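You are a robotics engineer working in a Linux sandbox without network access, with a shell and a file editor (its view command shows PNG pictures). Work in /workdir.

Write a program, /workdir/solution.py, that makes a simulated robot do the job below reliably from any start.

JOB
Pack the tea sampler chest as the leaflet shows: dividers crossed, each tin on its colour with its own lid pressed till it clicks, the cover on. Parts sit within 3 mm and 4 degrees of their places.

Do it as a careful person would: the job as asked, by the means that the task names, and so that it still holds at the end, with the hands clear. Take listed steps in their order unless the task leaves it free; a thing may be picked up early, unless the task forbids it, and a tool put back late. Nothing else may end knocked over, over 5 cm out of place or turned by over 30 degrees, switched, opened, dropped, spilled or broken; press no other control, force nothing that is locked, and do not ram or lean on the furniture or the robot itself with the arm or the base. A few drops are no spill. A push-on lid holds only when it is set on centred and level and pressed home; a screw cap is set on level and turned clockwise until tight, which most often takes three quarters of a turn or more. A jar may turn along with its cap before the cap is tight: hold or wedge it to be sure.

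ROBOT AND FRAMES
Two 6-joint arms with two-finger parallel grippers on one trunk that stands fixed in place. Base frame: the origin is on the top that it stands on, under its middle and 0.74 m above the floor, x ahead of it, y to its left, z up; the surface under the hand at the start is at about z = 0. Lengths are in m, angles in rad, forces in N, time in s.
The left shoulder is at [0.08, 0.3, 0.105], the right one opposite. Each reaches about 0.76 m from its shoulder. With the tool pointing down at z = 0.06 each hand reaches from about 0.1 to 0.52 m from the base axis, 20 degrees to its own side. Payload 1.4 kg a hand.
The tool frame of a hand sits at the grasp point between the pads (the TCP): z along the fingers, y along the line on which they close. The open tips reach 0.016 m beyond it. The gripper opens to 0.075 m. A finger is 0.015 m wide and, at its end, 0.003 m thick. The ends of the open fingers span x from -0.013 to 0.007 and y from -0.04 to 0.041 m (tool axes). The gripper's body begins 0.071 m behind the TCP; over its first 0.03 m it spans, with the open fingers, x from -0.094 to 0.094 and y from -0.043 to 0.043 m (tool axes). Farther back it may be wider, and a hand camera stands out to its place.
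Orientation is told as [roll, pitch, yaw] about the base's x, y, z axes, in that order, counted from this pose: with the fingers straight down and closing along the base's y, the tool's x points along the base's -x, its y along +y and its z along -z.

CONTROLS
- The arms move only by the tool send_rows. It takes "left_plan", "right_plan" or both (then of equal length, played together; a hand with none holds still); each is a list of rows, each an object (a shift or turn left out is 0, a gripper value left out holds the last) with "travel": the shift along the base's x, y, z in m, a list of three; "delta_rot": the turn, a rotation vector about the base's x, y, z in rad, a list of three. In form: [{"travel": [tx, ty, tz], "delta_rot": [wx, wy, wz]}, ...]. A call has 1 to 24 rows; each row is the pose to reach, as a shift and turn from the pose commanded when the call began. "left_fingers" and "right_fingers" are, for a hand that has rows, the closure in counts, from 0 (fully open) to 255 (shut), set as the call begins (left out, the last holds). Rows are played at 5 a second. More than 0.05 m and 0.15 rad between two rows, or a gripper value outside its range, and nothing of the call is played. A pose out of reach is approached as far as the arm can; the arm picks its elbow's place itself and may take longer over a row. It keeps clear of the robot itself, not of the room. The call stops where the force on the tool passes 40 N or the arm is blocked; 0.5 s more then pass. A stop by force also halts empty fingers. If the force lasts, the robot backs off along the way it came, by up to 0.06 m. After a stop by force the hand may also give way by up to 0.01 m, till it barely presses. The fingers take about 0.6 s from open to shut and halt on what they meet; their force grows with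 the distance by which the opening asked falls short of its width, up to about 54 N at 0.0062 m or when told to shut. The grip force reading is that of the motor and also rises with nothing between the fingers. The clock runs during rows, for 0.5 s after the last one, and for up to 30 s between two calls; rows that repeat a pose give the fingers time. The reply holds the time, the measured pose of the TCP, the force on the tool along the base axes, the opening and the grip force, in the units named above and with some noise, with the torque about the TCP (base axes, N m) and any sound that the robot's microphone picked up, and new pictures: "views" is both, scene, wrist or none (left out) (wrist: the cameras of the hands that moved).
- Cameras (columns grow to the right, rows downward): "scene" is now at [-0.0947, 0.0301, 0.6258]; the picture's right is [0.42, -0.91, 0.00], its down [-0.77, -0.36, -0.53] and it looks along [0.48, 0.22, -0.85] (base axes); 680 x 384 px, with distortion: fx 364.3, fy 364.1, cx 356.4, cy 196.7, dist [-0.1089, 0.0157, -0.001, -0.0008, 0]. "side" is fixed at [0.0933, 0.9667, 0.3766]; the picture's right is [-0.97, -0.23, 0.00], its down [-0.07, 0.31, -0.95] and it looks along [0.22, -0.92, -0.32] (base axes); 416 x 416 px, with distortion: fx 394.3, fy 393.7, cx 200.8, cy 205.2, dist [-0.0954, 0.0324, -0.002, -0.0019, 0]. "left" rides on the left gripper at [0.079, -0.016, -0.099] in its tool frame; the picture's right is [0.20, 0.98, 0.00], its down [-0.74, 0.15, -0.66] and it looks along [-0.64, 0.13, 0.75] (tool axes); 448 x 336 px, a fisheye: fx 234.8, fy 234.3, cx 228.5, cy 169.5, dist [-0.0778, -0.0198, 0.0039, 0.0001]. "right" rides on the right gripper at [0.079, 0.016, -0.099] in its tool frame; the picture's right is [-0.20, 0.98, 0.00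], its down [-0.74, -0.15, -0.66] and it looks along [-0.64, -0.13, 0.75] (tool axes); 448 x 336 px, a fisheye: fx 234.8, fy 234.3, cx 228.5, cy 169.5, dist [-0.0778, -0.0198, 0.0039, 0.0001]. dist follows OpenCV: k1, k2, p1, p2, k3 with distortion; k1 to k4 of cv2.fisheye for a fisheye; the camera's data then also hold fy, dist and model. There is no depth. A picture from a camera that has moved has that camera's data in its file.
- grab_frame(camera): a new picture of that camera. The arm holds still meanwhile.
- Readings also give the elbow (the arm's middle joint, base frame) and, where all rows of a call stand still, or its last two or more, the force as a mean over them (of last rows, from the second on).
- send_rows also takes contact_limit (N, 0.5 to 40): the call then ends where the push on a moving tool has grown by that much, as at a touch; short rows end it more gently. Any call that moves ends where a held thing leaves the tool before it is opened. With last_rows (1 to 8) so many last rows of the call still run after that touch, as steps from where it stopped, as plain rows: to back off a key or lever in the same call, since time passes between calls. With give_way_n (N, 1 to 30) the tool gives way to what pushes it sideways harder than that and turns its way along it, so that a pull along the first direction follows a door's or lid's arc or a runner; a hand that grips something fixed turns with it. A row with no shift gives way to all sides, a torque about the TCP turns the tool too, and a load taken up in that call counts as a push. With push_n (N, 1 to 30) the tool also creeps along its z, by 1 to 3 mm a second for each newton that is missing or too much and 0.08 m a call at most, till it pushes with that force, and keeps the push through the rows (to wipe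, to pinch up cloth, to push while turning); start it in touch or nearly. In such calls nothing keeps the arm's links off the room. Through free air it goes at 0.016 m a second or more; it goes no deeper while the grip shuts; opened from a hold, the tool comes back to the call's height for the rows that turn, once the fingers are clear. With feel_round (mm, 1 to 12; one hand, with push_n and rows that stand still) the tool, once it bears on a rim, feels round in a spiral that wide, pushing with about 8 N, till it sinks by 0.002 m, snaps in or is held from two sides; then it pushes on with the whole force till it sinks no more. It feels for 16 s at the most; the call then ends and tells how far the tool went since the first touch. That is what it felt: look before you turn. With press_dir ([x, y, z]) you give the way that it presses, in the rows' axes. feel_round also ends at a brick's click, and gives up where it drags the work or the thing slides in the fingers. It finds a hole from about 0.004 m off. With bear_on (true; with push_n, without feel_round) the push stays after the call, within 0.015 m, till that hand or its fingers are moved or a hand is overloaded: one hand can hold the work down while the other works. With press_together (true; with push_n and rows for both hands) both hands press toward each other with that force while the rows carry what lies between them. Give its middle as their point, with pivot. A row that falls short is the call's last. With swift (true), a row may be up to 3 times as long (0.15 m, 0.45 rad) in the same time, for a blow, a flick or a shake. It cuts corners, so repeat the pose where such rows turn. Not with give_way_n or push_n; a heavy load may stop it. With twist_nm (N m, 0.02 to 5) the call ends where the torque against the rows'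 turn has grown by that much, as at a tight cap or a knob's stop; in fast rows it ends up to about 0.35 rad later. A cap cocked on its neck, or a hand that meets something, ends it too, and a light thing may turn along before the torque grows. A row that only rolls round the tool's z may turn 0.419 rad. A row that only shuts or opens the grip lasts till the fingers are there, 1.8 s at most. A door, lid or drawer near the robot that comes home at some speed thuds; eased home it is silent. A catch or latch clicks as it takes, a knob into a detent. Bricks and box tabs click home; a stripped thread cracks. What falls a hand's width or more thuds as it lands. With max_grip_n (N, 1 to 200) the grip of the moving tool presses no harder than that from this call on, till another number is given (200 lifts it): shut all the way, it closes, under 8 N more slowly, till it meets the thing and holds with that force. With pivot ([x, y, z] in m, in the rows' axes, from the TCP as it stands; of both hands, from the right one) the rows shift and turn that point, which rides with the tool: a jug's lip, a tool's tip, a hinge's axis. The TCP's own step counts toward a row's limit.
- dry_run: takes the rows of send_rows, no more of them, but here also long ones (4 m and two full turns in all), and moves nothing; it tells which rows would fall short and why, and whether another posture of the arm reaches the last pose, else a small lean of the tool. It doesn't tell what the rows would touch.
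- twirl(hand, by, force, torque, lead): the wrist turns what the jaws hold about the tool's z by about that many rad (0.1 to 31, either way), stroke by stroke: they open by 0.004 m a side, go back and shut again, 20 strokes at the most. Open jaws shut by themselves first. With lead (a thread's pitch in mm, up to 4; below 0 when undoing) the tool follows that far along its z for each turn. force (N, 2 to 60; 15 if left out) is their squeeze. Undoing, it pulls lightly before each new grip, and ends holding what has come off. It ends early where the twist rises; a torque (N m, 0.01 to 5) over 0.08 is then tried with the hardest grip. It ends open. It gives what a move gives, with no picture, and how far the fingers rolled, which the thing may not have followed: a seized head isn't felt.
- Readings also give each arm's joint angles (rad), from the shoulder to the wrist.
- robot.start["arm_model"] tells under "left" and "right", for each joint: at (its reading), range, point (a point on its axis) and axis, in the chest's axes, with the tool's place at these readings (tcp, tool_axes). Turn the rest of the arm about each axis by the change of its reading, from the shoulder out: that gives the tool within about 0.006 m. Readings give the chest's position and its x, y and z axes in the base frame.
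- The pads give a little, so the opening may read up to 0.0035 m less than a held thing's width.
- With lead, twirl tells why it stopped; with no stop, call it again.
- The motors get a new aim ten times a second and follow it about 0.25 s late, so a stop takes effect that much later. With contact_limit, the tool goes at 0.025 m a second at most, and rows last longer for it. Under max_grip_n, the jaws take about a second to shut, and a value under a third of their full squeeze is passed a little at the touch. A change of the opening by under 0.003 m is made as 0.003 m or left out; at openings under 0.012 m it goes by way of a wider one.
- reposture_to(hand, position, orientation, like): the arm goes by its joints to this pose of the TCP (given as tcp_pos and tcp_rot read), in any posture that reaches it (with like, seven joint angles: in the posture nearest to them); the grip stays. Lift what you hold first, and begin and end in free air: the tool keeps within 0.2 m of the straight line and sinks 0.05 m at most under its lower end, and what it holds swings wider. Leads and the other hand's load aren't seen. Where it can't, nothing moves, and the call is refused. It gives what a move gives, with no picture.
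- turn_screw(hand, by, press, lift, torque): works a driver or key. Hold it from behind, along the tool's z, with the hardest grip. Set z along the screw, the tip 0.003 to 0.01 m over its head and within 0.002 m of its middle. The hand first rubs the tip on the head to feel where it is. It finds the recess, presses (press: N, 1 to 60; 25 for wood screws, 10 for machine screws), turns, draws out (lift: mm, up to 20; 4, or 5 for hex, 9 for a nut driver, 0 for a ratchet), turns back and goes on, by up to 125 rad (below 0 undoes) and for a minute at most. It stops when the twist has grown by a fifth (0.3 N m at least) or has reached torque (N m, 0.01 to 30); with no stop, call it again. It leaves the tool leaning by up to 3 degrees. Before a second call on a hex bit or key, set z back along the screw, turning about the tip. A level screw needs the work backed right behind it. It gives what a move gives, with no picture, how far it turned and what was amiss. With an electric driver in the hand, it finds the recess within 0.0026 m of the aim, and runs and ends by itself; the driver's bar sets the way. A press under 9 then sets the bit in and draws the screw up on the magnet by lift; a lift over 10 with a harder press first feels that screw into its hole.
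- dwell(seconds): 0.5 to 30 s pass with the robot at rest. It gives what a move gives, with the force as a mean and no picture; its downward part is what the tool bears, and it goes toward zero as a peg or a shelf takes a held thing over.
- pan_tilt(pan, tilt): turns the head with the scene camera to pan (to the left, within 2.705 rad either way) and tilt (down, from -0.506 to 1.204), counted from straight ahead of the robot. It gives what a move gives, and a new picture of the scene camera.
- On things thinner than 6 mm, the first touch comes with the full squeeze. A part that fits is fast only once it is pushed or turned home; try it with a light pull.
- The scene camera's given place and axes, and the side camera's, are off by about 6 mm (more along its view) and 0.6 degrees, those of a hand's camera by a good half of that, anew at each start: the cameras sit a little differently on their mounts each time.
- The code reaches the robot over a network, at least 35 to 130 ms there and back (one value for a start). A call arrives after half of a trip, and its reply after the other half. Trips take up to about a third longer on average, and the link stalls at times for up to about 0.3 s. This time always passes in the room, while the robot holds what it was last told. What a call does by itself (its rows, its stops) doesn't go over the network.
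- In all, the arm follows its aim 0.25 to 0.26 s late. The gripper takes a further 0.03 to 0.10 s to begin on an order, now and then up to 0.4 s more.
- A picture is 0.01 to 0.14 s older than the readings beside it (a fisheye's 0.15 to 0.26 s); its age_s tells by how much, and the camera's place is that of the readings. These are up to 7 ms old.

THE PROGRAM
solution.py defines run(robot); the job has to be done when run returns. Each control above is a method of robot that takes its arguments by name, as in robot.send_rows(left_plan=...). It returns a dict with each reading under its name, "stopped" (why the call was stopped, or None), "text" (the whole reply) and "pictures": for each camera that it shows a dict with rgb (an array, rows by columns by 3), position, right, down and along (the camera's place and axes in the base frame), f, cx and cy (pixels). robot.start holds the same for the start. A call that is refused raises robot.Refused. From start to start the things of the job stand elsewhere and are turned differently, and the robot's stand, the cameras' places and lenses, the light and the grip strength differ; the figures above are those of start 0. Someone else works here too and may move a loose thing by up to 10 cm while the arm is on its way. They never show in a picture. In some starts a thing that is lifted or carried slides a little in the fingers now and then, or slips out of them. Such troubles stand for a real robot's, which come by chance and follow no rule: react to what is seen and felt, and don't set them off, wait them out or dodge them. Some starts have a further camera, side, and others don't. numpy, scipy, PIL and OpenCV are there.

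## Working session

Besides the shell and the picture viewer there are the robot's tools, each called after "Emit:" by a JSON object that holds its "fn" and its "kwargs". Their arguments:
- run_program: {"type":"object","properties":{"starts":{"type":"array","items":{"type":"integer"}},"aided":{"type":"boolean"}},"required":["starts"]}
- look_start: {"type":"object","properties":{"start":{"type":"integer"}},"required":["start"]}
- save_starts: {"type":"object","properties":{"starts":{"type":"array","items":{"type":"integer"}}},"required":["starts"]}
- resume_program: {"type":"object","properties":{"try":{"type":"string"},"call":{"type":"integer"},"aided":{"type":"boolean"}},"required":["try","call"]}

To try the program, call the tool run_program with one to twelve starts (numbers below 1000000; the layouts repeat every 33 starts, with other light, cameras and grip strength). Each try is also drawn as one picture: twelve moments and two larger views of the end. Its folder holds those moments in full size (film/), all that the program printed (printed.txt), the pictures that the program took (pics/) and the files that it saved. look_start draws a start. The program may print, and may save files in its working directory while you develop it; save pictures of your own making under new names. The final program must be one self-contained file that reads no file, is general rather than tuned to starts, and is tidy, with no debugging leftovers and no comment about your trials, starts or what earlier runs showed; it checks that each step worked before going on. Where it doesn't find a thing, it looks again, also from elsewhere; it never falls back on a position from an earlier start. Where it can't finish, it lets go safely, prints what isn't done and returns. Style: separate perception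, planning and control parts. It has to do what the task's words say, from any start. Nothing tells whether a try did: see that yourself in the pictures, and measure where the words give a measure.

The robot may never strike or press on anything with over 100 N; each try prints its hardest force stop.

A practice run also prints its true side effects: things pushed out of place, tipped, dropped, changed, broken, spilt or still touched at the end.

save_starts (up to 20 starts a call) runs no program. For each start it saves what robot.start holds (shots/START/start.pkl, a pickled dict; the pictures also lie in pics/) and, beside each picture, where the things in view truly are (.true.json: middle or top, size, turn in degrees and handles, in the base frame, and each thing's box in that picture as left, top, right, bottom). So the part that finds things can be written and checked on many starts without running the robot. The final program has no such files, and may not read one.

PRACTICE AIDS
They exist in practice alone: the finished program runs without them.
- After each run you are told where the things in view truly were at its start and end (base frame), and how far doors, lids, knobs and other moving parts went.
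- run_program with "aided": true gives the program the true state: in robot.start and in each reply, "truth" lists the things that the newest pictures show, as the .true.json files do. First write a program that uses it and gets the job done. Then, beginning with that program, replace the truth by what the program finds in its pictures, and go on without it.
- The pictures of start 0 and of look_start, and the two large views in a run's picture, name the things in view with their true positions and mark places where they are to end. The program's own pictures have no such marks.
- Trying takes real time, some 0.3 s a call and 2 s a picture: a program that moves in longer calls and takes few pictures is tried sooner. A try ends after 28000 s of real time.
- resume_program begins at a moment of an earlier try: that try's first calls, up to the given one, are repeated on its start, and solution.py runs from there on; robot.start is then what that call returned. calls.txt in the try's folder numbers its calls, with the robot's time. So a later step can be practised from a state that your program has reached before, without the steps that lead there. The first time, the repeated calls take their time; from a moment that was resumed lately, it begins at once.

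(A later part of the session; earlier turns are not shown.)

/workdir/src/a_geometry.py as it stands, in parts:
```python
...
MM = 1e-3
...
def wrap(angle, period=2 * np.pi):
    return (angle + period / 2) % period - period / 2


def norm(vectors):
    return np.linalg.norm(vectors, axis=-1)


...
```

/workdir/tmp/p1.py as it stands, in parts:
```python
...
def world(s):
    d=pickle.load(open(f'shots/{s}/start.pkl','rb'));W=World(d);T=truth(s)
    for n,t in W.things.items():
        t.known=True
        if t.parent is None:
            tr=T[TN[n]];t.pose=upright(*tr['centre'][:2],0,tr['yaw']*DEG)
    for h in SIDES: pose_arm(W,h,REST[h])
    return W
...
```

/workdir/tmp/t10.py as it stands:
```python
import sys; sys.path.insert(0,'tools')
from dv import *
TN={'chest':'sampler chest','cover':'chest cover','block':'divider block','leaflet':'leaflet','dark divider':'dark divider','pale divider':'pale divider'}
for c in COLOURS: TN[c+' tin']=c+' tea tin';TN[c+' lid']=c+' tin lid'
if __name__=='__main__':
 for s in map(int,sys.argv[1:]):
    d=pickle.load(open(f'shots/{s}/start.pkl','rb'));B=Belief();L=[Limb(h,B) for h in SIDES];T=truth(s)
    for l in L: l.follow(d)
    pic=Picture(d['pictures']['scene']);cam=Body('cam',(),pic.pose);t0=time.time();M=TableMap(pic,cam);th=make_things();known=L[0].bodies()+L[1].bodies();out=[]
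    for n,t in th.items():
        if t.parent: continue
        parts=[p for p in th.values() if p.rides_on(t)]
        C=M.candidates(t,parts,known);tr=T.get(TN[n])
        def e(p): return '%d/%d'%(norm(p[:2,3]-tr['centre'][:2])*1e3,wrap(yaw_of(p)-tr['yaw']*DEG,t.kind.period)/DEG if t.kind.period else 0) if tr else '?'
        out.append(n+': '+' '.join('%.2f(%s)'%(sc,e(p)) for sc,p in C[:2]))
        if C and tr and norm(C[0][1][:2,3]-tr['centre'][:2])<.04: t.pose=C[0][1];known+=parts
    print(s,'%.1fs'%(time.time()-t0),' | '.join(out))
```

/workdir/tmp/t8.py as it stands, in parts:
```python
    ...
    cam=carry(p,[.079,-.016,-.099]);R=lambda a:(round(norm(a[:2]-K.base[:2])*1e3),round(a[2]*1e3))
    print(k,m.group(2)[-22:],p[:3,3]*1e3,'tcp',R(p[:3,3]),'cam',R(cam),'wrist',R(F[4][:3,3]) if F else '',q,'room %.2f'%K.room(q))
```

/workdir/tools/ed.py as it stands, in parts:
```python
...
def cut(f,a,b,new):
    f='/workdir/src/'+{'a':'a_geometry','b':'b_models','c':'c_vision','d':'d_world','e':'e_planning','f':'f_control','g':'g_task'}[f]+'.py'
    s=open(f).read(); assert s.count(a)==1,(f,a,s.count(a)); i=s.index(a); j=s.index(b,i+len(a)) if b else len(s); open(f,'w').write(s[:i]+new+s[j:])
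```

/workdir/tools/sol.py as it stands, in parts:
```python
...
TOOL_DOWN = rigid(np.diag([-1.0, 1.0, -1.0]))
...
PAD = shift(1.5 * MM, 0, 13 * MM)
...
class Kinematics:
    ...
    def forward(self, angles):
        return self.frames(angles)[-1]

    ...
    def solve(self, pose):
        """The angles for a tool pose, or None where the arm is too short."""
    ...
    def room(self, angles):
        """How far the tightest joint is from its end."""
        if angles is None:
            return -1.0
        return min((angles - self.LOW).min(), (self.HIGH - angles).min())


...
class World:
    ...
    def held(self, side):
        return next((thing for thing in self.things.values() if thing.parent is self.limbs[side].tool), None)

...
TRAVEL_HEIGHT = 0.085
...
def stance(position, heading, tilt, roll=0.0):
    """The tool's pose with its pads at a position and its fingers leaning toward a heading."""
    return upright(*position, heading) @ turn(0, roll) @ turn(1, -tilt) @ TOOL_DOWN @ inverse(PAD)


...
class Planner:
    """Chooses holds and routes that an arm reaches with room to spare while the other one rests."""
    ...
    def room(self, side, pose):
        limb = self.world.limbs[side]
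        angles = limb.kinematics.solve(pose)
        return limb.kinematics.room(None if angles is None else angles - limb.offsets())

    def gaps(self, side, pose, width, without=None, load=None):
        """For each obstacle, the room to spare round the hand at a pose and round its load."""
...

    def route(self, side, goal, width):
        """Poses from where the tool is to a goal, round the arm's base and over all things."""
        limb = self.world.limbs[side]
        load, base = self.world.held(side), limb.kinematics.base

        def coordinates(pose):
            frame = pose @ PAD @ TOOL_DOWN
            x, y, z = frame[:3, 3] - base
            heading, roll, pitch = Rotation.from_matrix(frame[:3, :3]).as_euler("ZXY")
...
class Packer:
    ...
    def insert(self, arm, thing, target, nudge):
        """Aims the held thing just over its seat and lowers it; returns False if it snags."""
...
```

```bash
cd /workdir && cat src/c_vision.py
```

```text
# ======================================================================================
# Perception: pictures, colours and the fitting of models to edges
# ======================================================================================

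# Log colours against the table top: red over green, blue over green, brightness; then how
# widely the hue and the brightness stray.
MATERIALS = {
    "table": (0.0, 0.0, -0.1, 0.05, 0.35), "hidden": (0.0, 0.0, -1.0, 0.3, 1.0),
    "finger": (0.02, 0.02, -0.95, 0.06, 0.4), "paper": (0.04, -0.04, 0.25, 0.06, 0.3),
    "red": (0.95, -0.11, -0.7, 0.07, 0.4), "yellow": (0.26, -1.18, -0.4, 0.07, 0.4),
    "green": (-0.52, -0.46, -0.7, 0.08, 0.4), "blue": (-0.44, 0.47, -0.6, 0.08, 0.4),
    "red label": (0.7, -0.09, -0.68, 0.08, 0.55), "yellow label": (0.24, -0.92, -0.55, 0.08, 0.55),
    "green label": (-0.38, -0.34, -0.75, 0.09, 0.55), "blue label": (-0.3, 0.37, -0.65, 0.09, 0.55),
    "wood": (0.41, -0.31, -0.85, 0.06, 0.5), "floor": (0.43, -0.36, -0.85, 0.06, 0.45),
    "block": (0.28, -0.36, -0.6, 0.06, 0.4), "pale": (0.2, -0.37, -0.3, 0.06, 0.4),
    "dark": (0.23, -0.16, -1.1, 0.1, 0.55), "brass": (0.29, -1.05, -0.8, 0.1, 0.6),
    "glass": (0.0, 0.01, -0.4, 0.08, 0.35), "steel": (0.03, -0.04, -0.2, 0.1, 0.5),
    "tea": (0.12, -0.04, -0.98, 0.07, 0.35), "print": (0.26, -0.23, -0.65, 0.07, 0.6),
}
MATERIAL_INDEX = {name: index for index, name in enumerate(MATERIALS)}
MATERIAL_TABLE = np.array(list(MATERIALS.values()), np.float32)
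TABLE, HIDDEN = MATERIAL_INDEX["table"], MATERIAL_INDEX["hidden"]


def likeness(tones, material):
    """How well log colours suit a material (an index, or one per colour), from 0 to 1."""
    u, v, light, hue_spread, light_spread = np.moveaxis(MATERIAL_TABLE[material], -1, 0)
    strength = np.hypot(u, v)
    cos, sin = np.cos(np.arctan2(v, u)), np.sin(np.arctan2(v, u))
    along = np.arcsinh((tones[..., 0] * cos + tones[..., 1] * sin) / 0.12) - np.arcsinh(strength / 0.12)
    along = along * np.hypot(0.12, strength) / (hue_spread + 0.27 * strength)
    across = (tones[..., 1] * cos - tones[..., 0] * sin) / (hue_spread + 0.04 * strength)
    misfit = along ** 2 + across ** 2 + ((tones[..., 2] - light) / light_spread) ** 2
    return (1 + misfit / 8) ** -4


class Picture:
    """One camera picture with its lens, its stated pose and its white balance."""

    def __init__(self, shot):
        self.rgb = np.asarray(shot["rgb"], np.float32)
        self.focal = np.array([shot["f"], shot.get("fy", shot["f"])])
        self.centre = np.array([shot["cx"], shot["cy"]])
        self.dist = np.r_[shot.get("dist", []), np.zeros(5)][:5]
        self.fisheye = shot.get("model") == "fisheye"
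        axes = np.array([shot["right"], shot["down"], shot["along"]], float).T
        self.pose = rigid(Rotation.from_matrix(axes).as_matrix(), shot["position"])
        logs = np.log(self.rgb[::3, ::3].reshape(-1, 3) + 6)
        logs = logs[logs.mean(1) > np.percentile(logs.mean(1), 35)]
        casts = logs - logs.mean(1, keepdims=True)
        cast = np.zeros(3)
        for width in (0.15, 0.08, 0.05):
            grey = np.abs(casts - cast).max(1) < width
            cast = np.median(casts[grey], 0) if grey.any() else cast
        self.white = (cast + np.percentile(logs[grey].mean(1) if grey.any() else logs, 35)).astype(np.float32)

    def tones(self, rgb):
        logs = np.log(np.maximum(rgb, 0) + 6) - self.white
        return np.stack([logs[..., 0] - logs[..., 1], logs[..., 2] - logs[..., 1], logs.mean(-1)], -1)

    def project(self, points):
        """Pixels of points that are given in the camera's frame."""
        k = self.dist
        if self.fisheye:
            radius = norm(points[..., :2]) + 1e-12
            angle = np.minimum(np.arctan2(radius, points[..., 2]), 1.6)
            square = angle ** 2
            scale = angle * (1 + square * (k[0] + square * (k[1] + square * (k[2] + square * k[3])))) / radius
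            return points[..., :2] * scale[..., None] * self.focal + self.centre
        flat = points[..., :2] / np.maximum(points[..., 2:], 1e-3)
        x, y, square = flat[..., 0], flat[..., 1], np.minimum((flat ** 2).sum(-1), 2.5)
        skew = np.stack([2 * k[2] * x * y + k[3] * (square + 2 * x * x),
                         2 * k[3] * x * y + k[2] * (square + 2 * y * y)], -1) * (square < 2.5)[..., None]
        scale = 1 + square * (k[0] + square * (k[1] + square * k[4]))
        return (flat * scale[..., None] + skew) * self.focal + self.centre

    def shows(self, pixels, border=3):
        height, width = self.rgb.shape[:2]
        inside = ((pixels > border) & (pixels < [width - 1 - border, height - 1 - border])).all(-1)
        if self.fisheye:
            inside &= norm(pixels - self.centre) < 0.95 * self.focal[0] - border
        return inside

    def sample(self, pixels, image=None):
        pixels = pixels.astype(np.float32)
        return cv2.remap(self.rgb if image is None else image, pixels[..., 0], pixels[..., 1],
                         cv2.INTER_LINEAR, borderMode=cv2.BORDER_REPLICATE)


def cast_rays(bodies, camera, rays):
    """For rays in the camera's frame: the distance, material, body, solid and upward part of
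    the normal of the first thing that each meets."""
    count = len(rays)
    depth, material = np.full(count, np.inf), np.full(count, TABLE)
    owner, part, facing_up = np.full(count, -1), np.full(count, -1), np.ones(count)
    for index, body in enumerate(bodies):
        world = body.world()
        view = inverse(world) @ camera
        eye, local = view[:3, 3], rays @ view[:3, :3].T
        offset = body.middle - eye
        near = np.flatnonzero(offset @ offset - np.maximum(local @ offset, 0) ** 2 < body.size ** 2)
        for number, solid in enumerate(body.solids if len(near) else ()):
            reach, normals = solid.hit(eye, local[near])
            first = reach < depth[near]
            chosen, normals = near[first], normals[first]
            depth[chosen], owner[chosen], part[chosen] = reach[first], index, number
            material[chosen] = np.where(abs(normals[:, 2]) > 0.9, MATERIAL_INDEX[solid.ends], MATERIAL_INDEX[solid.material])
            facing_up[chosen] = normals @ world[2, :3]
    return depth, material, owner, part, facing_up


class Outline:
    """The edges of some bodies that a camera should see, with the materials on both their sides."""

    SIDE_STEP = 1.6

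    def __init__(self, picture, camera, bodies, wanted):
        self.picture, self.camera, self.bodies = picture, camera, bodies
        rows = []
        for body in wanted:
            view = inverse(camera.world()) @ body.world()
            for number, solid in enumerate(body.solids):
                points, tangents = solid.edges(inverse(view)[:3, 3])
                rows.append(np.c_[carry(view, points), tangents @ view[:3, :3].T,
                                  np.tile([bodies.index(body), number], (len(points), 1))])
        rows = np.vstack(rows)
        across = np.cross(unit(rows[:, :3]), rows[:, 3:6])
        keep = picture.shows(picture.project(rows[:, :3]), 4) & (rows[:, 2] > 0.01) & (norm(across) > 0.25)
        points, across, owner, part = rows[keep, :3], unit(across[keep]), *rows[keep, 6:].T.astype(int)
        rays, distance = unit(points), norm(points)
        step = across * self.SIDE_STEP / picture.focal[0]
        cast = cast_rays(bodies, camera.world(), unit(np.vstack([rays - step, rays + step, rays])))
        depth, material, met, met_part, facing_up = (np.reshape(values, (3, -1)) for values in cast)
        own = (met[:2] == owner) & (met_part[:2] == part)
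        covered = (depth[:2] < distance - 4 * MM) & (met[:2] != owner)
        contrast = norm((MATERIAL_TABLE[material[0], :3] - MATERIAL_TABLE[material[1], :3]) * [1, 1, 0.5])
        brighter = np.where(contrast < 0.15, np.round(facing_up[1] - facing_up[0]), 0)
        crease = (brighter != 0) & own.all(0) & (material[0] == MATERIAL_INDEX["wood"])
        keep = ((depth[2] > distance - 1.2 * MM) & own.any(0) & ~covered.any(0)
                & (material[:2] != HIDDEN).all(0) & ((contrast >= 0.15) | crease))
        self.points, self.owner = points[keep], owner[keep]
        self.material, self.brighter, self.behind = material[:2, keep], brighter[keep], (met[:2] != owner)[:, keep]
        self.bleed = np.clip(2 * (MATERIAL_TABLE[self.material[0], 2] - MATERIAL_TABLE[self.material[1], 2]), -1, 1)
        self.plainness = np.clip(contrast[keep] / 0.55, 0.5, 1) ** 2
        self.pixels = picture.project(self.points)
        slopes = np.stack([picture.project(self.points + 1e-5 * axis) - self.pixels for axis in np.eye(3)], -1) / 1e-5
        along = unit(np.einsum("nij,nj->ni", slopes, np.cross(across[keep], rays[keep])))
        self.normals = np.c_[along[:, 1], -along[:, 0]]
        self.normals *= np.sign(np.einsum("ni,nij,nj->n", self.normals, slopes, across[keep]))[:, None]
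        self.pull = np.einsum("ni,nij->nj", self.normals, slopes)

    def jacobian(self, coordinates):
        """How many pixels each edge point moves along its normal for each (node, axis)."""
        twists, eye = {}, inverse(self.camera.world())
        for node in {node for node, _ in coordinates}:
            moves = np.array([body.rides_on(node) for body in self.bodies])[self.owner] * 1.0 - self.camera.rides_on(node)
            twists[node] = np.zeros((len(self.points), 6))
            if moves.any():
                frame = eye @ node.world()
                lever = np.cross(self.points - frame[:3, 3], self.pull)
                twists[node] = moves[:, None] * np.c_[self.pull @ frame[:3, :3], lever @ frame[:3, :3]]
        return np.stack([twists[node][:, axis] for node, axis in coordinates], 1)

    def search(self, reach):
        """Offsets along the normals, and how much each looks like the expected edge."""
        offsets = np.arange(-reach - 3, reach + 3.01, 0.5)
        line = self.pixels[:, None] + self.normals[:, None] * offsets[:, None]
        along = np.c_[-self.normals[:, 1], self.normals[:, 0]][:, None]
        profile = np.mean([self.picture.sample(line + k * along) for k in (-1, 0, 1)], axis=0)
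        slope = norm(gaussian_filter1d(profile, 1.2, axis=1, order=1))
        smooth = self.picture.tones(uniform_filter1d(profile, 3, axis=1))
        sides = smooth[:, 2:-10], smooth[:, 10:-2]
        own = [likeness(sides[k], self.material[k][:, None]) for k in (0, 1)]
        swapped = [likeness(sides[k], self.material[1 - k][:, None]) for k in (0, 1)]
        for k in (0, 1):
            unlike = 0.3 * (1 - swapped[k] / (own[1 - k] + 1e-6))
            own[k] = np.where(self.behind[k][:, None], np.maximum(own[k], unlike), own[k])
        fit = np.sqrt(own[0] * own[1])
        told = own[0] * own[1] / (own[0] * own[1] + own[0] * swapped[1] + swapped[0] * own[1] + 1e-9)
        shading = np.clip((sides[1][..., 2] - sides[0][..., 2]) * self.brighter[:, None] / 0.3, 0, 1)
        change = norm(sides[1] - sides[0])
        match = np.sqrt(fit) * np.where(self.brighter[:, None] != 0, 0.7 * shading, np.clip(2.5 * told - 0.7, 0, 1))
        left, middle, right = slope[:, 5:-7], slope[:, 6:-6], slope[:, 7:-5]
        peak = (middle >= left) & (middle > right) & self.picture.shows(line[:, 6:-6])
        fine = 0.25 * (right - left) / np.maximum(2 * middle - left - right, 1e-6)
        score = peak * match * np.clip(change / 0.25, 0, 1) * middle / maximum_filter1d(middle, 7, axis=1).clip(1e-6)
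        return offsets[6:-6] + peak * fine, score


def on_top(spread, pose):
    """A spread along the axes of a level top, as it is along those of a thing that rests there."""
    return spread[[2, 1, 0, 5, 4, 3]] if on_its_side(pose) else spread


def loose(x=0.0, y=0.0, z=0.0, roll=0.0, pitch=0.0, yaw=0.0):
    """Standard deviations along a node's own axes, given in millimetres and degrees."""
    return np.r_[np.array([x, y, z]) * MM, np.array([roll, pitch, yaw]) * DEG]


class Belief:
    """One joint Gaussian over the errors of all poses that are not exactly known."""

    def __init__(self):
        self.coordinates = []
        self.covariance = np.zeros((0, 0))

    def reset(self, node, spread=np.zeros(6)):
        """Forgets what was known of the node's pose and gives it a new uncertainty."""
        keep = [index for index, (owner, _) in enumerate(self.coordinates) if owner is not node]
        axes = np.flatnonzero(spread)
        self.coordinates = [self.coordinates[index] for index in keep] + [(node, axis) for axis in axes]
        self.covariance = block_diag(self.covariance[np.ix_(keep, keep)], np.diag(spread[axes] ** 2))

    def blur(self, node, spread, frame=np.eye(4)):
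        """Adds uncertainty along and about the axes of a frame that rides on the node."""
        axes, lever = frame[:3, :3], np.cross(frame[:3, 3], frame[:3, :3].T).T
        twists = np.block([[axes, lever], [0 * axes, axes]]) * spread
        growth = np.array([twists[axis] * (owner is node) for owner, axis in self.coordinates])
        self.covariance = self.covariance + growth @ growth.T

    def tie(self, followers, leaders, slopes):
        """Makes the errors of some nodes follow those of others."""
        rows, columns = ([owner in nodes for owner, _ in self.coordinates] for nodes in (followers, leaders))
        mixing = np.eye(len(self.coordinates))
        mixing[np.ix_(rows, columns)] = slopes
        self.covariance = mixing @ self.covariance @ mixing.T

    def poses(self):
        return {node: node.pose for node, _ in self.coordinates}

    def move(self, origins, errors):
        twists = {node: np.zeros(6) for node in origins}
        for (node, axis), error in zip(self.coordinates, errors):
            twists[node][axis] = error
        for node, twist in twists.items():
            node.pose = origins[node] @ from_twist(twist)


@dataclass
class Fit:
    """How many edge points of a body were expected in a picture, and how many were found;
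    faint edges count for less."""
    expected: float = 0.0
    found: float = 0.0
    accepted: bool = False

    @property
    def share(self):
        return self.found / max(self.expected, 1)


def best_guess(slopes, score):
    """A coarse search, over the likely errors, for the best match of all edge points."""
    generator = np.random.default_rng(0)
    chosen = generator.permutation(len(score))[:350]
    axes = np.linalg.svd(slopes[chosen], full_matrices=False)[2][:6]
    slopes, score = slopes[chosen] @ axes.T, score[chosen]
    size, middle = len(axes), score.shape[1] // 2
    mean, spread = np.zeros(size), 1.3 * np.eye(size)
    for blur in (7, 5, 4, 3, 2.5, 2):
        soft = gaussian_filter1d(maximum_filter1d(score, 3, axis=1), blur, axis=1, mode="constant") * blur
        soft = np.pad(np.minimum(soft, 1.2), ((0, 0), (1, 1)))
        steps = mean + generator.standard_normal((700, size)) @ spread.T
        steps[0], steps[1] = 0, mean
        index = np.clip(np.rint(2 * steps @ slopes.T).astype(int) + middle + 1, 0, soft.shape[1] - 1)
        merit = soft[np.arange(len(soft)), index].mean(1) - 0.004 * (steps ** 2).sum(1)
        elite = steps[np.argsort(-merit)[:40]]
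        mean = elite[:15].mean(0)
        spread = np.linalg.cholesky(np.atleast_2d(np.cov(elite.T)) + 1e-5 * np.eye(size))
    return mean @ axes


def fit_edges(picture, camera, bodies, wanted, belief, least_share=0.6):
    """Corrects the belief so that the edges of the wanted bodies lie on the picture's; if too
    few of them are found there, everything stays as it was."""
    origins, root = belief.poses(), np.linalg.cholesky(belief.covariance)
    state, fit = np.zeros(len(root)), Fit()
    for stage in range(3):
        outline = Outline(picture, camera, bodies, wanted)
        count = len(outline.points)
        if count < 20:
            belief.move(origins, 0 * state)
            return Fit()
        slopes = outline.jacobian(belief.coordinates) @ root
        reach = (int(np.clip(3.5 * norm(slopes).mean() + 2, 4, 30)), 4, 3)[stage]
        offsets, score = outline.search(reach)
        step = np.r_[best_guess(slopes, score) if reach > 4 else 0 * state, 0]
        # One more unknown: blur lets the bright side of each edge bleed into the dark one.
        slopes, state, rows = np.c_[slopes, 0.35 * outline.bleed], np.r_[state, 0], np.arange(count)
        for width in (2.5, 2.0, 1.5, 1.2, 1.0) if stage < 2 else (1.5, 1.0, 0.8, 0.7, 0.7):
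            misses = offsets - (slopes @ step)[:, None]
            merit = score / (1 + (misses / width) ** 2) ** 2
            best = merit.argmax(1)
            weight, miss = merit[rows, best] * min(1.5, 200 / count), misses[rows, best]
            information = slopes.T @ (slopes * weight[:, None]) + np.eye(len(state))
            step = step + np.linalg.solve(information, slopes.T @ (weight * miss) - state - step)
        state = (state + step)[:-1]
        belief.move(origins, root @ state)
    matched = (score[rows, best] > 0.15) & (np.abs(miss) < 1.0)
    fit.expected, fit.found = outline.plainness.sum(), outline.plainness[matched].sum()
    fit.accepted = fit.share >= least_share and norm(state) < 6
    fit.debug, fit.strain = (outline, matched, miss, weight), norm(state)  # DEV
    if fit.accepted:
        belief.covariance = root @ np.linalg.inv(information)[:-1, :-1] @ root.T
    else:
        belief.move(origins, 0 * state)
    return fit


class TableMap:
    """A picture laid flat on the table top, in which things are sought by their colours."""

    CELL, CORNER, SHAPE = 3 * MM, np.array([-0.15, -0.81]), (480, 540)

    def __init__(self, picture, camera):
        self.camera = camera.world()
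        self.rays = self._rays(np.indices(self.SHAPE).transpose(1, 2, 0))
        pixels = picture.project(self.rays)
        self.seen = picture.shows(pixels) & (self.rays[..., 2] > 0.1)
        self.tones = picture.tones(picture.sample(pixels))
        self.layers = {}

    def _rays(self, cells):
        spots = cells * self.CELL + self.CORNER
        return unit(carry(inverse(self.camera), np.concatenate([spots, 0 * spots[..., :1]], -1)))

    def _layer(self, material, width=1):
        if (material, width) not in self.layers:
            layer = (likeness(self.tones, material) * self.seen).astype(np.float32)
            self.layers[material, width] = cv2.blur(layer, (width, width))
        return self.layers[material, width]

    def _seeds(self, thing, known, count):
        """Cells where much of the thing's main colour lies that no known body accounts for."""
        evidence = self._layer(MATERIAL_INDEX[thing.solids[0].material])
        cells = evidence > 0.2
        cells[cells] = cast_rays(known, self.camera, self.rays[cells])[2] < 0
        width = int(1.2 * thing.size / self.CELL)
        evidence = cv2.blur(evidence * cells, (width, width))
        seeds = []
        while len(seeds) < count and evidence.max() > 0.012:
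            seeds.append(np.array(np.unravel_index(evidence.argmax(), self.SHAPE)))
            cv2.circle(evidence, seeds[-1][::-1].tolist(), int(0.9 * width), 0, -1)
        return seeds

    def _match(self, thing, parts, seed, posture, period):
        """The score and pose of the best match of the thing's colours near a seed."""
        generator = np.random.default_rng(0)
        stride = max(1, int(thing.size / 16 / self.CELL))
        eye, shrink = self.camera[:3, 3], 1 - thing.middle[2] / self.camera[2, 3]
        centre = eye[:2] + (seed * self.CELL + self.CORNER - eye[:2]) * shrink
        half = int((thing.size + norm(centre - eye[:2]) / eye[2] * thing.middle[2]) / shrink / self.CELL / stride) + 2
        cells = seed + (np.indices((2 * half + 1,) * 2).reshape(2, -1).T - half) * stride
        rays, slides = self._rays(cells), (np.indices((25, 25)).reshape(2, -1).T - 12) * stride
        best = 0.0, None
        for yaw in np.arange(0, period + 1e-3, 10 * DEG):
            thing.pose = upright(*centre, 0, yaw) @ posture
            depth, material = cast_rays(parts, self.camera, rays)[:2]
            shown = (material != TABLE) & (material != HIDDEN)
            if shown.sum() <= 4 * (material == HIDDEN).sum():
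                continue
            near = cv2.dilate(shown.reshape(2 * half + 1, -1).astype(np.uint8), np.ones((5, 5), np.uint8)).ravel() > 0
            gain = np.where(shown, eye[2] / -(rays @ self.camera[2, :3] * depth), 1 / shrink)
            score, total = 0, 0
            for index in np.unique(material[shown]):
                unlike = near & (likeness(MATERIAL_TABLE[:, :3], index) < 0.3)[material]
                weight = (material == index).sum() ** 0.4
                total += weight
                for sign, mask in ((1, material == index), (-1, unlike)):
                    chosen = generator.permutation(np.flatnonzero(mask))[:70]
                    if len(chosen):
                        spots = (cells[chosen] + slides[:, None] * gain[chosen, None]).astype(np.float32)
                        values = cv2.remap(self._layer(index, stride), spots[..., 1], spots[..., 0], cv2.INTER_NEAREST)
                        score = score + sign * weight * values.mean(1)
            if score.max() / total > best[0]:
                best = score.max() / total, upright(*(centre + slides[score.argmax()] * self.CELL), 0, yaw) @ posture
        return best

    def candidates(self, thing, parts, known):
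        """Likely poses of a thing, with the parts that ride on it, the best first."""
        pose = thing.pose
        seeds = self._seeds(thing, known, 3 if thing.kind.period else 6)
        matches = [self._match(thing, parts, seed, *posture) for seed in seeds for posture in thing.postures()]
        thing.pose = pose
        return sorted((match for match in matches if match[0] > 0.1), key=lambda match: -match[0])
```

```bash
cd /workdir && cat tmp/p6.py tools/resume.py tools/build.py tools/devlog.py tools/ed.py; ls runs | tail -20; ls
```

```text
from p1 import *
rng=np.random.default_rng(int(sys.argv[1]))
for s in map(int,sys.argv[2:]):
  for rep in range(3):
    W=world(s);P=Planner(W);out=[];t0=time.time(); steps=packing_order(W.things); k=rng.integers(2,6)
    for o,seat in steps[:k]: o.parent,o.pose=seat.parent,seat.pose
    thing,seat=steps[k]; p0=thing.pose[:2,3].copy()
    while 1:
        xy=p0+rng.normal(size=2)*.04
        if min(o.gap(np.array([[*xy,.02]]))[0] for o in W.known()+[W.mast]+[l.foot for l in W.limbs.values()] if o is not thing)>.036: break
    az=rng.uniform(-np.pi,np.pi); up=rng.random()<.15; thing.pose=upright(*xy,0,az)@(UPTURNED if up else LYING)
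    for leg in range(5):
            if stands(thing.world()): break
            plan,target=P.transfer(thing,seat)
            if plan.side is None: out.append('NONE');break
            h=plan.side;l=W.limbs[h];K=l.kinematics;low=thing.world()@plan.hold;flag=''
            r=P.route(h,raised(low,plan.rise),open_width(thing));flag+='' if r else '!a'
            pose_arm(W,h,K.solve(low));thing.attach(l.tool);pose_arm(W,h,K.solve(raised(low,plan.rise)))
            st=P.station(h,thing,target.world(),plan.hold,release_width(thing));low2=target.world()@turn(2,st.turn)@plan.hold
            r=P.route(h,raised(low2,st.rise),thing.kind.grip_width);flag+='' if r else '!b'
            thing.parent,thing.pose=target.parent,target.pose;pose_arm(W,h,K.solve(raised(low2,st.rise)))
            r=P.route(h,K.forward(REST[h]),.075);flag+='' if r else '!c';pose_arm(W,h,REST[h])
            out.append('%s %d>%d/%.0f%s'%(h[0].upper(),round(180-lean_of(low)/DEG),round(180-lean_of(low2)/DEG),plan.cost,flag))
    print(s,'%.0fs'%(time.time()-t0),xy.round(2),'UP' if up else round(az/DEG),' | '.join(out),flush=True)
def resumed(robot, run, look):
    import glob
    L = pickle.load(open(glob.glob('/workdir/runs/%s*' % run)[0] + '/log.pkl', 'rb'))
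    P = Packer(robot); restore(P.world, L['looks'][look - 1][4]); P.world.follow(robot.start)
    return P
import glob,sys,re
def source(dev=True):
    s=''.join(open(f).read() for f in sorted(glob.glob('/workdir/src/[a-y]_*.py')))
    if not dev: s=''.join(l for l in s.splitlines(True) if '# DEV' not in l)
    return s.rstrip()+'\n'+('\n\n'+open('/workdir/tools/devlog.py').read() if dev else '')
if __name__=='__main__':
    mode=sys.argv[1] if len(sys.argv)>1 else 'dev'
    if mode=='final': open('/workdir/solution.py','w').write(source(False))
    else: open('/workdir/solution.py','w').write(source()+''.join('\n\n'+open(f).read() for f in sys.argv[1:]))
import pickle, time, traceback
np.set_printoptions(precision=1, suppress=True, linewidth=170)
LOG = {'looks': [], 'calls': [], 'lines': []}
def say(*a):
    s = ' '.join(str(x) for x in a); LOG['lines'].append('[%d/%d] ' % (len(LOG['calls']), len(LOG['looks'])) + s)
def nodes_of(W):
    N = dict(W.things); N['hc'] = W.head_camera; N['head'] = W.head_camera.parent
    for h, l in W.limbs.items():
        for i in range(6): N[f'{h}z{i}'] = l.zeros[i]; N[f'{h}l{i}'] = l.links[i]
        N[h + 'foot'] = l.foot; N[h + 'tool'] = l.tool; N[h + 'seat'] = l.camera.parent; N[h + 'f0'], N[h + 'f1'] = l.fingers
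    return N
def snapshot(W):
    N = nodes_of(W); name = {id(v): k for k, v in N.items()}
    return dict(nodes={k: (v.pose.copy(), name.get(id(v.parent)), {a: b for a, b in vars(v).items() if isinstance(b, (bool, int))}) for k, v in N.items()},
                co=[(name[id(n)], int(a)) for n, a in W.belief.coordinates], cov=W.belief.covariance.copy(),
                limbs={h: (l.read, l.slack, l.width, l.command) for h, l in W.limbs.items()})
def restore(W, S):
    N = nodes_of(W)
    for k, (p, par, flags) in S['nodes'].items():
        N[k].pose = p; N[k].parent = N[par] if par else None; vars(N[k]).update(flags)
    for t in W.things.values():
        if t.clicked and t.parent is not None: p = t.pose; W.click(t); t.pose = p
    W.belief.coordinates = [(N[n], a) for n, a in S['co']]; W.belief.covariance = S['cov']
    for h, l in W.limbs.items(): l.read, l.slack, l.width, l.command = (S["limbs"][h] + (S["limbs"][h][0],))[:4]
    return W
class Recorder:
    def __init__(s, robot): s.robot = robot; s.start = robot.start; s.Refused = robot.Refused; LOG['start'] = robot.start
    def __getattr__(s, name):
        def call(**kw):
            r = getattr(s.robot, name)(**kw); LOG['calls'].append((name, kw, r))
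            extra = [l for l in r['text'].split('\n') if l and not l.startswith(('left_', 'right_', 'chest ', 'head pan', 't:', 'truth')) and 'joints allow' not in l]
            if extra and name != 'dry_run': say('      TEXT', ' | '.join(extra)[:400])
            return r
        return call
def short(n): return ''.join(w[0] for w in n.split()) if ' ' in n else n[:3]
TN = {'sampler chest': 'chest', 'chest cover': 'cover', 'divider block': 'block'}
def true_name(n): return TN.get(n, n.replace(' tea tin', ' tin').replace(' tin lid', ' lid'))
def compare(W, name):
    r = LOG['calls'][-1][2] if LOG['calls'] else LOG['start']
    T = {true_name(t['name']): t for t in r.get('truth', [])} if isinstance(r.get('truth'), list) else {true_name(t['name']): t for t in (r.get('truth') or {}).get('things', [])}
    if not T or name == 'scene' and len(r['pictures']) > 1: return
    LOG.setdefault('T', {}).update(T)
    def err(n):
        t = W.things[n]; mid = {DIVIDER: .0165, TIN: .029, LID: .0075, COVER: .0345, CHEST: .021, BLOCK: .01}[t.kind]
        return (carry(t.world(), [0, 0, mid]) - LOG['T'][n]['centre']) / MM
    if 'chest' not in LOG['T'] or not W.things['chest'].known: return
    out = []
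    for n in T:
        t = W.things.get(n)
        if t is None or not t.known or t.kind is LEAFLET: continue
        e = err(n) - err('chest') * (n != 'chest')
        if t.parent in [l.tool for l in W.limbs.values()] or norm(e) > 9 or T[n].get('tilt', 0) > 2:
            out.append('%s %s yaw %.0f tilt %.0f/%s' % (short(n), e, wrap(yaw_of(t.world()) - T[n]['yaw'] * DEG, t.kind.period) / DEG if t.kind.period else 0, lean_of(t.world()) / DEG, T[n].get('tilt')))
    if out: say('      truth', ' | '.join(out))
def hook():
    plain = World.observe
    def observe(W, name, shot, *a, **k):
        before = snapshot(W); v = plain(W, name, shot, *a, **k)
        LOG['looks'].append((name, shot, before, len(LOG['calls']), snapshot(W)))
        say('      look', name, ' '.join('%s%s%d/%d' % (short(t.name), '=' if f.accepted else '!', f.found, f.expected) for t, f in v.fits.items() if f.expected))
        compare(W, name)
        return v
    World.observe = observe
    return plain
_run = run
def run(robot):
    plain = hook(); t0 = time.process_time()
    try: _run(Recorder(robot))
    except Exception: say(traceback.format_exc()); print(traceback.format_exc()[-600:])
    World.observe = plain; verdict(robot)
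    open('notes.txt', 'w').write('\n'.join(LOG['lines']) + '\n'); pickle.dump(LOG, open('log.pkl', 'wb'))
    print('calls', len(LOG['calls']), 'looks', len(LOG['looks']), 'cpu %.0f' % (time.process_time() - t0), 't', LOG['calls'][-1][2].get('t'))
def verdict(robot):
    r = robot.grab_frame(camera='scene'); tr = r.get('truth'); tr = tr if isinstance(tr, list) else (tr or {}).get('things', [])
    T = {true_name(t['name']): t for t in tr}
    if 'chest' not in T: return
    C = upright(*T['chest']['centre'][:2], 0, T['chest']['yaw'] * DEG); out = []
    for c in COLOURS:
        t = T.get(c + ' lid') or T.get(c + ' tin')
        if t: out.append('%s %.1f' % (c[0], norm(carry(inverse(C), t['centre'])[:2] / MM - SPOTS[c])))
    print('tins off', *out)
def sub(f,a,b):
    f='/workdir/src/'+{'a':'a_geometry','b':'b_models','c':'c_vision','d':'d_world','e':'e_planning','f':'f_control','g':'g_task'}[f]+'.py'
    s=open(f).read(); assert s.count(a)==1,(f,a,s.count(a)); open(f,'w').write(s.replace(a,b))
def cut(f,a,b,new):
    f='/workdir/src/'+{'a':'a_geometry','b':'b_models','c':'c_vision','d':'d_world','e':'e_planning','f':'f_control','g':'g_task'}[f]+'.py'
    s=open(f).read(); assert s.count(a)==1,(f,a,s.count(a)); i=s.index(a); j=s.index(b,i+len(a)) if b else len(s); open(f,'w').write(s[:i]+new+s[j:])
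023_start47
023_start50
023_start51
023_start55
023_start61
023_start64
023_start65
024_start8
025_start34
025_start35
025_start36
025_start37
025_start38
025_start39
025_start40
025_start45
025_start46
025_start48
025_start74
025_start77
pics
runs
shots
solution.py
src
start0
tmp
tools
```

```bash
cd /workdir && cat tmp/p1.py && cp -r src tmp/src_ctx8_start && (time python3 tmp/p6.py 1 0 1 2 3 4 5) 2>&1 | tail -30
```

```text
import sys; sys.path[:0]=['tools','tmp']
from dv import *
from t10 import TN
REST={"left":(1.3,-.15,.1,-.45,0,0),"right":(0,-.75,.55,-.35,0,0)}
def pose_arm(W,side,q):
    l=W.limbs[side];l.read=np.array(q,float)
    for link,ax,a in zip(l.links,Kinematics.AXES,q): link.pose=turn(ax,a)
def world(s):
    d=pickle.load(open(f'shots/{s}/start.pkl','rb'));W=World(d);T=truth(s)
    for n,t in W.things.items():
        t.known=True
        if t.parent is None:
            tr=T[TN[n]];t.pose=upright(*tr['centre'][:2],0,tr['yaw']*DEG)
    for h in SIDES: pose_arm(W,h,REST[h])
    return W
if __name__=='__main__':
 for s in map(int,sys.argv[1:]):
    W=world(s);P=Planner(W);out=[];t0=time.time()
    for thing,seat in packing_order(W.things):
        for leg in range(3):
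            plan,target=P.transfer(thing,seat)
            if plan.side is None: out.append('%s:NONE'%thing.name);break
            h=plan.side;l=W.limbs[h];K=l.kinematics;low=thing.world()@plan.hold;flag=''
            r=P.route(h,raised(low,plan.rise),open_width(thing));flag+='' if r else '!a'
            pose_arm(W,h,K.solve(low));thing.attach(l.tool);pose_arm(W,h,K.solve(raised(low,plan.rise)))
            st=P.station(h,thing,target.world(),plan.hold,release_width(thing));low2=target.world()@turn(2,st.turn)@plan.hold
            r=P.route(h,raised(low2,st.rise),thing.kind.grip_width);flag+='' if r else '!b'
            thing.parent,thing.pose=target.parent,target.pose;pose_arm(W,h,K.solve(raised(low2,st.rise)))
            r=P.route(h,K.forward(REST[h]),.075);flag+='' if r else '!c';pose_arm(W,h,REST[h])
            out.append('%s%s%d/%.0f%s%s'%(thing.name[0]+thing.name.split()[-1][0],h[0].upper(),round(180-lean_of(plan.hold)/DEG),plan.cost,'' if target is seat else '>',flag))
            if target is seat: break
    print(s,'%.0fs'%(time.time()-t0),' '.join(out),flush=True)
0 1s [0.15 0.14] 162 L 45>45/4
0 3s [ 0.52 -0.1 ] -33 R 35>35/1 | L 45>45/3!a
0 1s [0.31 0.04] -61 R 45>45/2
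1 3s [0.2  0.19] -132 R 45>45/3!b
1 4s [ 0.09 -0.12] 173 R 5>5/2 | L 45>45/3!b
1 2s [0.15 0.16] -80 R 25>25/1 | R 45>45/4!c
2 3s [ 0.21 -0.14] 41 R 5>5/2 | R 45>45/2
2 14s [ 0.47 -0.01] UP NONE
2 1s [ 0.2  -0.16] -86 R 45>45/2
3 6s [ 0.26 -0.35] UP R 45>60/2 | L 45>45/3
3 1s [ 0.3  -0.34] -111 R 45>45/4
3 2s [ 0.37 -0.4 ] 128 R 45>45/4!c
4 4s [-0.04 -0.14] -177 R 5>5/3 | L 45>45/3
4 4s [-0.03 -0.18] -79 R 5>5/1 | R 45>45/3
4 2s [0.16 0.01] 142 L 45>45/3!b
5 1s [ 0.36 -0.21] 118 R 45>45/2
5 4s [ 0.33 -0.07] -104 R 15>15/1 | L 45>45/4!b
5 1s [ 0.3 -0.2] -66 R 45>45/3

real	1m2.767s
user	1m2.679s
sys	0m0.051s
```

```bash
cd /workdir && cat > tmp/p7.py <<'E'
from p1 import *
import p1
plain=Planner.route
def route(P,side,goal,width):
    r=plain(P,side,goal,width)
    if r is None:
        l=P.world.limbs[side];K=l.kinematics
        a,b=K.solve(l.tool.world()),K.solve(goal);load=P.world.held(side)
        print('   FAIL',side,'a',a.round(2),(l.tool.world()@PAD)[:3,3].round(3),'b',b.round(2),(goal@PAD)[:3,3].round(3))
        for lift in (0,.15,.3):
            qs=[a+(b-a)*t+np.sin(np.pi*t)*lift*np.array([0,-1,0,0,0,0]) for t in np.linspace(0,1,15)]
            ps=[K.forward(q) for q in qs]
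            print('      ',lift,'room %.2f'%min(P.room(side,p) for p in ps),'gap',np.array([P.gaps(side,p,width,load=load).min()*1000 if K.solve(p) is not None else -99 for p in ps]).round())
    return r
Planner.route=route
exec(open('tmp/p6.py').read().replace('from p1 import *',''))
E
python3 tmp/p7.py 1 0 1 2 3 4 5 2>&1 | tail -60
```

```text
0 1s [0.15 0.14] 162 L 45>45/4
   FAIL left a [ 1.3  -0.15  0.1  -0.45 -0.   -0.  ] [0.14 0.59 0.19] b [-0.69  0.58 -0.15 -0.54 -0.78  1.74] [ 0.3  -0.1   0.11]
       0 room 0.32 gap [39. 38. 38. 38. 39. 40. 34. 26. 25. 26. 26. 26. 26. 26. 25.]
       0.15 room 0.32 gap [39. 38. 38. 38. 39. 44. 41. 32. 26. 25. 27. 25. 26. 27. 25.]
       0.3 room 0.32 gap [39. 38. 38. 38. 39. 44. 40. 40. 33. 34. 27. 25. 27. 26. 25.]
0 3s [ 0.52 -0.1 ] -33 R 35>35/1 | L 45>45/3!a
0 1s [0.31 0.04] -61 R 45>45/2
   FAIL right a [ 1.38  0.44 -0.13 -1.02 -0.37 -0.4 ] [0.2  0.19 0.11] b [ 1.52  0.47  0.02 -0.6  -0.78  1.73] [0.24 0.1  0.11]
       0 room 0.33 gap [30. 25. 25. 30. 30. 30. 30. 30. 30. 30. 30. 30. 30. 28. 22.]
       0.15 room 0.33 gap [30. 26. 30. 30. 30. 30. 30. 30. 30. 30. 30. 30. 30. 27. 22.]
       0.3 room 0.33 gap [30. 30. 30. 30. 30. 30. 30. 30. 30. 30. 30. 30. 28. 25. 22.]
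1 3s [0.2  0.19] -132 R 45>45/3!b
   FAIL left a [-1.27  0.01  0.34 -0.74  0.7   1.01] [ 0.24 -0.    0.11] b [-1.46  0.48 -0.   -0.45  0.78 -1.53] [ 0.26 -0.06  0.11]
       0 room 0.41 gap [30. 30. 30. 30. 30. 30. 30. 30. 30. 30. 30. 30. 30. 30. 30.]
       0.15 room 0.41 gap [30. 30. 30. 30. 30. 30. 30. 30. 30. 30. 30. 30. 30. 30. 30.]
       0.3 room 0.41 gap [30. 30. 31. 30. 30. 30. 30. 30. 30. 30. 30. 30. 30. 30. 30.]
1 4s [ 0.09 -0.12] 173 R 5>5/2 | L 45>45/3!b
   FAIL right a [ 1.52  0.6  -0.19 -0.37 -0.78  1.51] [0.24 0.1  0.11] b [ 0.   -0.75  0.55 -0.35 -0.    0.  ] [ 0.22 -0.3   0.17]
       0 room 0.31 gap [28. 30. 30. 30. 30. 30. 31. 32. 38. 38. 38. 38. 38. 38. 32.]
       0.15 room 0.31 gap [28. 30. 30. 30. 30. 30. 31. 30. 38. 38. 38. 38. 38. 38. 32.]
       0.3 room 0.31 gap [28. 30. 30. 30. 30. 31. 30. 30. 38. 38. 38. 38. 38. 38. 32.]
1 2s [0.15 0.16] -80 R 25>25/1 | R 45>45/4!c
2 3s [ 0.21 -0.14] 41 R 5>5/2 | R 45>45/2
2 14s [ 0.47 -0.01] UP NONE
2 1s [ 0.2  -0.16] -86 R 45>45/2
3 6s [ 0.26 -0.35] UP R 45>60/2 | L 45>45/3
3 1s [ 0.3  -0.34] -111 R 45>45/4
   FAIL right a [ 1.52  0.63 -0.24 -0.58 -0.77  1.83] [0.24 0.16 0.11] b [ 0.   -0.75  0.55 -0.35 -0.    0.  ] [ 0.22 -0.3   0.17]
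       0 room 0.22 gap [25. 30. 30. 30. 30. 30. 30. 33. 33. 33. 38. 38. 38. 38. 32.]
       0.15 room 0.22 gap [25. 30. 30. 30. 30. 30. 31. 35. 38. 39. 38. 38. 38. 38. 32.]
       0.3 room 0.22 gap [25. 30. 30. 30. 30. 31. 30. 36. 38. 39. 38. 38. 38. 38. 32.]
3 2s [ 0.37 -0.4 ] 128 R 45>45/4!c
4 4s [-0.04 -0.14] -177 R 5>5/3 | L 45>45/3
4 4s [-0.03 -0.18] -79 R 5>5/1 | R 45>45/3
   FAIL left a [-1.45 -0.29  0.64 -0.96  0.53  0.62] [0.16 0.01 0.11] b [-1.4   0.38  0.14 -0.57  0.78 -1.64] [ 0.28 -0.04  0.11]
       0 room 0.42 gap [26. 26. 28. 30. 31. 30. 30. 30. 30. 30. 30. 30. 30. 30. 30.]
       0.15 room 0.42 gap [26. 30. 32. 32. 30. 30. 30. 31. 30. 30. 30. 30. 30. 30. 30.]
       0.3 room 0.42 gap [26. 31. 31. 30. 31. 30. 30. 30. 30. 30. 30. 30. 30. 30. 30.]
4 2s [0.16 0.01] 142 L 45>45/3!b
5 2s [ 0.36 -0.21] 118 R 45>45/2
   FAIL left a [-1.13  0.33 -0.   -0.89  0.58  0.71] [ 0.32 -0.08  0.11] b [-1.31  0.45  0.04 -0.73  0.76 -1.9 ] [ 0.32 -0.08  0.11]
       0 room 0.16 gap [30. 30. 30. 31. 31. 30. 30. 30. 30. 30. 30. 30. 30. 30. 30.]
       0.15 room 0.16 gap [30. 30. 30. 30. 31. 30. 30. 30. 30. 30. 30. 30. 30. 30. 30.]
       0.3 room 0.16 gap [30. 30. 30. 31. 30. 30. 30. 30. 30. 30. 30. 30. 30. 30. 30.]
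5 4s [ 0.33 -0.07] -104 R 15>15/1 | L 45>45/4!b
5 1s [ 0.3 -0.2] -66 R 45>45/3
```

```bash
cd /workdir && cat > tmp/x4.py <<'E'
import sys; sys.path.insert(0,'tools')
from ed import *
cut('e','    def route(self, side, goal, width):',None,'''    def swings(self, side, goal):
        """Chains of poses from where the tool is to a goal, round the arm's base and over all things."""
        limb = self.world.limbs[side]
        load, base = self.world.held(side), limb.kinematics.base

        def coordinates(pose):
            frame = pose @ PAD @ TOOL_DOWN
            x, y, z = frame[:3, 3] - base
            heading, roll, pitch = Rotation.from_matrix(frame[:3, :3]).as_euler("ZXY")
            return np.array([np.hypot(x, y), np.arctan2(y, x), z, wrap(heading - np.arctan2(y, x)), -pitch, roll])

        def pose_at(radius, swing, z, heading, tilt, roll):
            return stance(base + [radius * np.cos(swing), radius * np.sin(swing), z], swing + heading, tilt, roll)

        ends = [coordinates(limb.tool.world()), coordinates(goal)]
        level = TRAVEL_HEIGHT + (load.kind.height - load.kind.grip_depth if load else 0.005)
        for turns, (near, far), extra in itertools.product(self.TURNS, self.RINGS, (0, 0.025, 0.05, -0.015)):
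            vias = [np.r_[np.clip(end[0], near, far), end[1], max(end[2], level + extra), ends[which][3:]]
                    for end, which in zip(ends, turns)]
            corners, poses = [ends[0], *vias, ends[1]], []
            for a, b in zip(corners, corners[1:]):
                change = (b - a) * [1, max(a[0], b[0]), 1, 1, 1, 1]
                count = int(max(norm(change[:3]) / 0.03, (norm(change[3:]) + abs(b - a)[1]) / 0.11) + 0.9)
                poses += [pose_at(*(a + (b - a) * (index + 1) / count)) for index in range(count)]
            yield poses + [goal]

    def arcs(self, side, goal):
        """Chains of poses to a goal in which all joints move evenly, but for the shoulder, which lifts the arm."""
        limb = self.world.limbs[side]
        start, end = limb.angles(), limb.kinematics.solve(goal)
        for lift in (0.2, 0.4) if end is not None else ():
            shares = np.linspace(0, 1, int(norm(end - start) / 0.1) + 6)[1:, None]
            angles = start + (end - start) * shares - lift * np.sin(np.pi * shares) * np.eye(6)[1]
            yield [limb.kinematics.forward(step) for step in angles]

    def route(self, side, goal, width):
        """The first chain of poses to a goal that leaves enough room, else the roomiest."""
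        start, load = self.world.limbs[side].tool.world(), self.world.held(side)
        if min(self.room(side, end) for end in (start, goal)) < -0.5:
            return None
        needed = min(self.GOOD_GAP, *(self.gaps(side, end, width, load=load).min() - MM for end in (start, goal)))
        lowest = min((end @ PAD)[2, 3] for end in (start, goal)) - 5 * MM
        best, best_gap = None, min(0, needed)
        for poses in itertools.chain(self.swings(side, goal), self.arcs(side, goal)):
            if all(self.room(side, pose) > 0.02 and (pose @ PAD)[2, 3] > lowest for pose in poses):
                gap = min(self.gaps(side, pose, width, load=load).min() for pose in poses)
                if gap >= needed:
                    return poses
                if gap > best_gap:
                    best, best_gap = poses, gap
        return best
''')
E
python3 tmp/x4.py && cat tools/dv.py | head -20 && (python3 tmp/p6.py 1 0 1 2 3 4 5 > tmp/o1.txt & python3 tmp/p6.py 2 6 7 9 10 11 12 13 14 > tmp/o2.txt; wait; cat tmp/o1.txt tmp/o2.txt)
```

```text
import sys,os,pickle,json,glob,time
sys.path.insert(0,'/workdir/tools')
import build,types
sol=types.ModuleType('sol');sys.modules['sol']=sol;_src=build.source();open('/workdir/tools/sol.py','w').write(_src);exec(compile(_src,'/workdir/tools/sol.py','exec'),sol.__dict__)
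from sol import *
from mont import mont
np.set_printoptions(precision=2,suppress=True,linewidth=170)
def loadshot(f):
    c=json.load(open(f[:-4]+'.json'));c['rgb']=cv2.imread(f)[:,:,::-1].copy();return c
def readpose(r,h): return rigid(Rotation.from_euler('xyz',r[h+'_tcp_rot']).as_matrix(),r[h+'_tcp_pos'])@TOOL_DOWN
def tw(v): return np.r_[v[:3]/MM,v[3:]/DEG]
def draw(pic,fits,s=3,box=None,gamma=.7,label=None):
    if not isinstance(fits,(list,tuple)): fits=[fits]
    fits=[f.debug if hasattr(f,'debug') else f for f in fits if hasattr(f,'debug') or isinstance(f,tuple)]
    im=pic.rgb[:,:,::-1].astype('uint8');H,W=im.shape[:2]
    if box=='auto' and fits:
        U=np.vstack([f[0].pixels for f in fits]);box=[max(0,int(U[:,0].min())-8),max(0,int(U[:,1].min())-8),min(W,int(U[:,0].max())+9),min(H,int(U[:,1].max())+9)]
    x0,y0,x1,y1=box if box and box!='auto' else (0,0,W,H)
    z=(255*(cv2.resize(im[y0:y1,x0:x1],None,fx=s,fy=s,interpolation=cv2.INTER_CUBIC)/255.)**gamma).astype('uint8')
    for o,m,miss,w in fits:
0 1s [0.15 0.14] 162 L 45>45/4
0 3s [ 0.52 -0.1 ] -33 R 35>35/1 | L 45>45/3
0 1s [0.31 0.04] -61 R 45>45/2
1 2s [0.2  0.19] -132 R 45>45/3
1 4s [ 0.09 -0.12] 173 R 5>5/2 | L 45>45/3
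1 2s [0.15 0.16] -80 R 25>25/1 | R 45>45/4
2 3s [ 0.21 -0.14] 41 R 5>5/2 | R 45>45/2
2 14s [ 0.47 -0.01] UP NONE
2 1s [ 0.2  -0.16] -86 R 45>45/2
3 6s [ 0.26 -0.35] UP R 45>60/2 | L 45>45/3
3 1s [ 0.3  -0.34] -111 R 45>45/4
3 2s [ 0.37 -0.4 ] 128 R 45>45/4
4 3s [-0.04 -0.14] -177 R 5>5/3 | L 45>45/3
4 4s [-0.03 -0.18] -79 R 5>5/1 | R 45>45/3
4 2s [0.16 0.01] 142 L 45>45/3
5 1s [ 0.36 -0.21] 118 R 45>45/2
5 3s [ 0.33 -0.07] -104 R 15>15/1 | L 45>45/4
5 1s [ 0.3 -0.2] -66 R 45>45/3
6 2s [ 0.16 -0.18] -147 R 5>5/3 | R 45>45/2
6 1s [ 0.34 -0.2 ] -160 R 45>45/2
6 6s [ 0.26 -0.04] -28 R 5>5/2 | R 45>45/2
7 3s [ 0.41 -0.19] -39 L 45>45/1 | R 35>55/5
7 3s [0.14 0.23] 99 NONE
7 12s [0.17 0.3 ] UP NONE
9 4s [ 0.47 -0.1 ] 65 R 15>15/3 | L 45>45/4
9 7s [ 0.21 -0.12] 6 L 25>25/3 | R 45>45/3
9 4s [ 0.42 -0.1 ] 41 R 15>15/2 | R 35>55/4
10 1s [ 0.16 -0.11] -58 R 45>45/4
10 2s [ 0.36 -0.05] 143 L 45>45/3
10 4s [0.33 0.05] 33 NONE
11 2s [0.13 0.02] -115 R 15>15/0 | R 45>45/2
11 2s [0.17 0.15] -18 L 15>15/1 | R 45>45/2
11 5s [ 0.19 -0.2 ] 90 R 5>5/1 | L 45>45/3
12 1s [ 0.48 -0.16] 167 R 45>45/2
12 2s [ 0.47 -0.02] -73 L 25>25/3 | R 45>45/2
12 7s [ 0.5  -0.16] UP NONE
13 3s [0.19 0.22] -19 L 5>5/3 | R 45>45/2
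13 3s [ 0.43 -0.11] -48 L 35>35/0 | R 45>45/2
13 3s [0.17 0.14] -21 L 15>15/1 | R 45>45/2
14 2s [ 0.28 -0.09] 147 R 15>15/1 | R 45>45/2
14 6s [ 0.35 -0.17] UP R 45>101/3!b!c | L 45>45/4
14 1s [ 0.3  -0.04] 61 L 35>55/4
```

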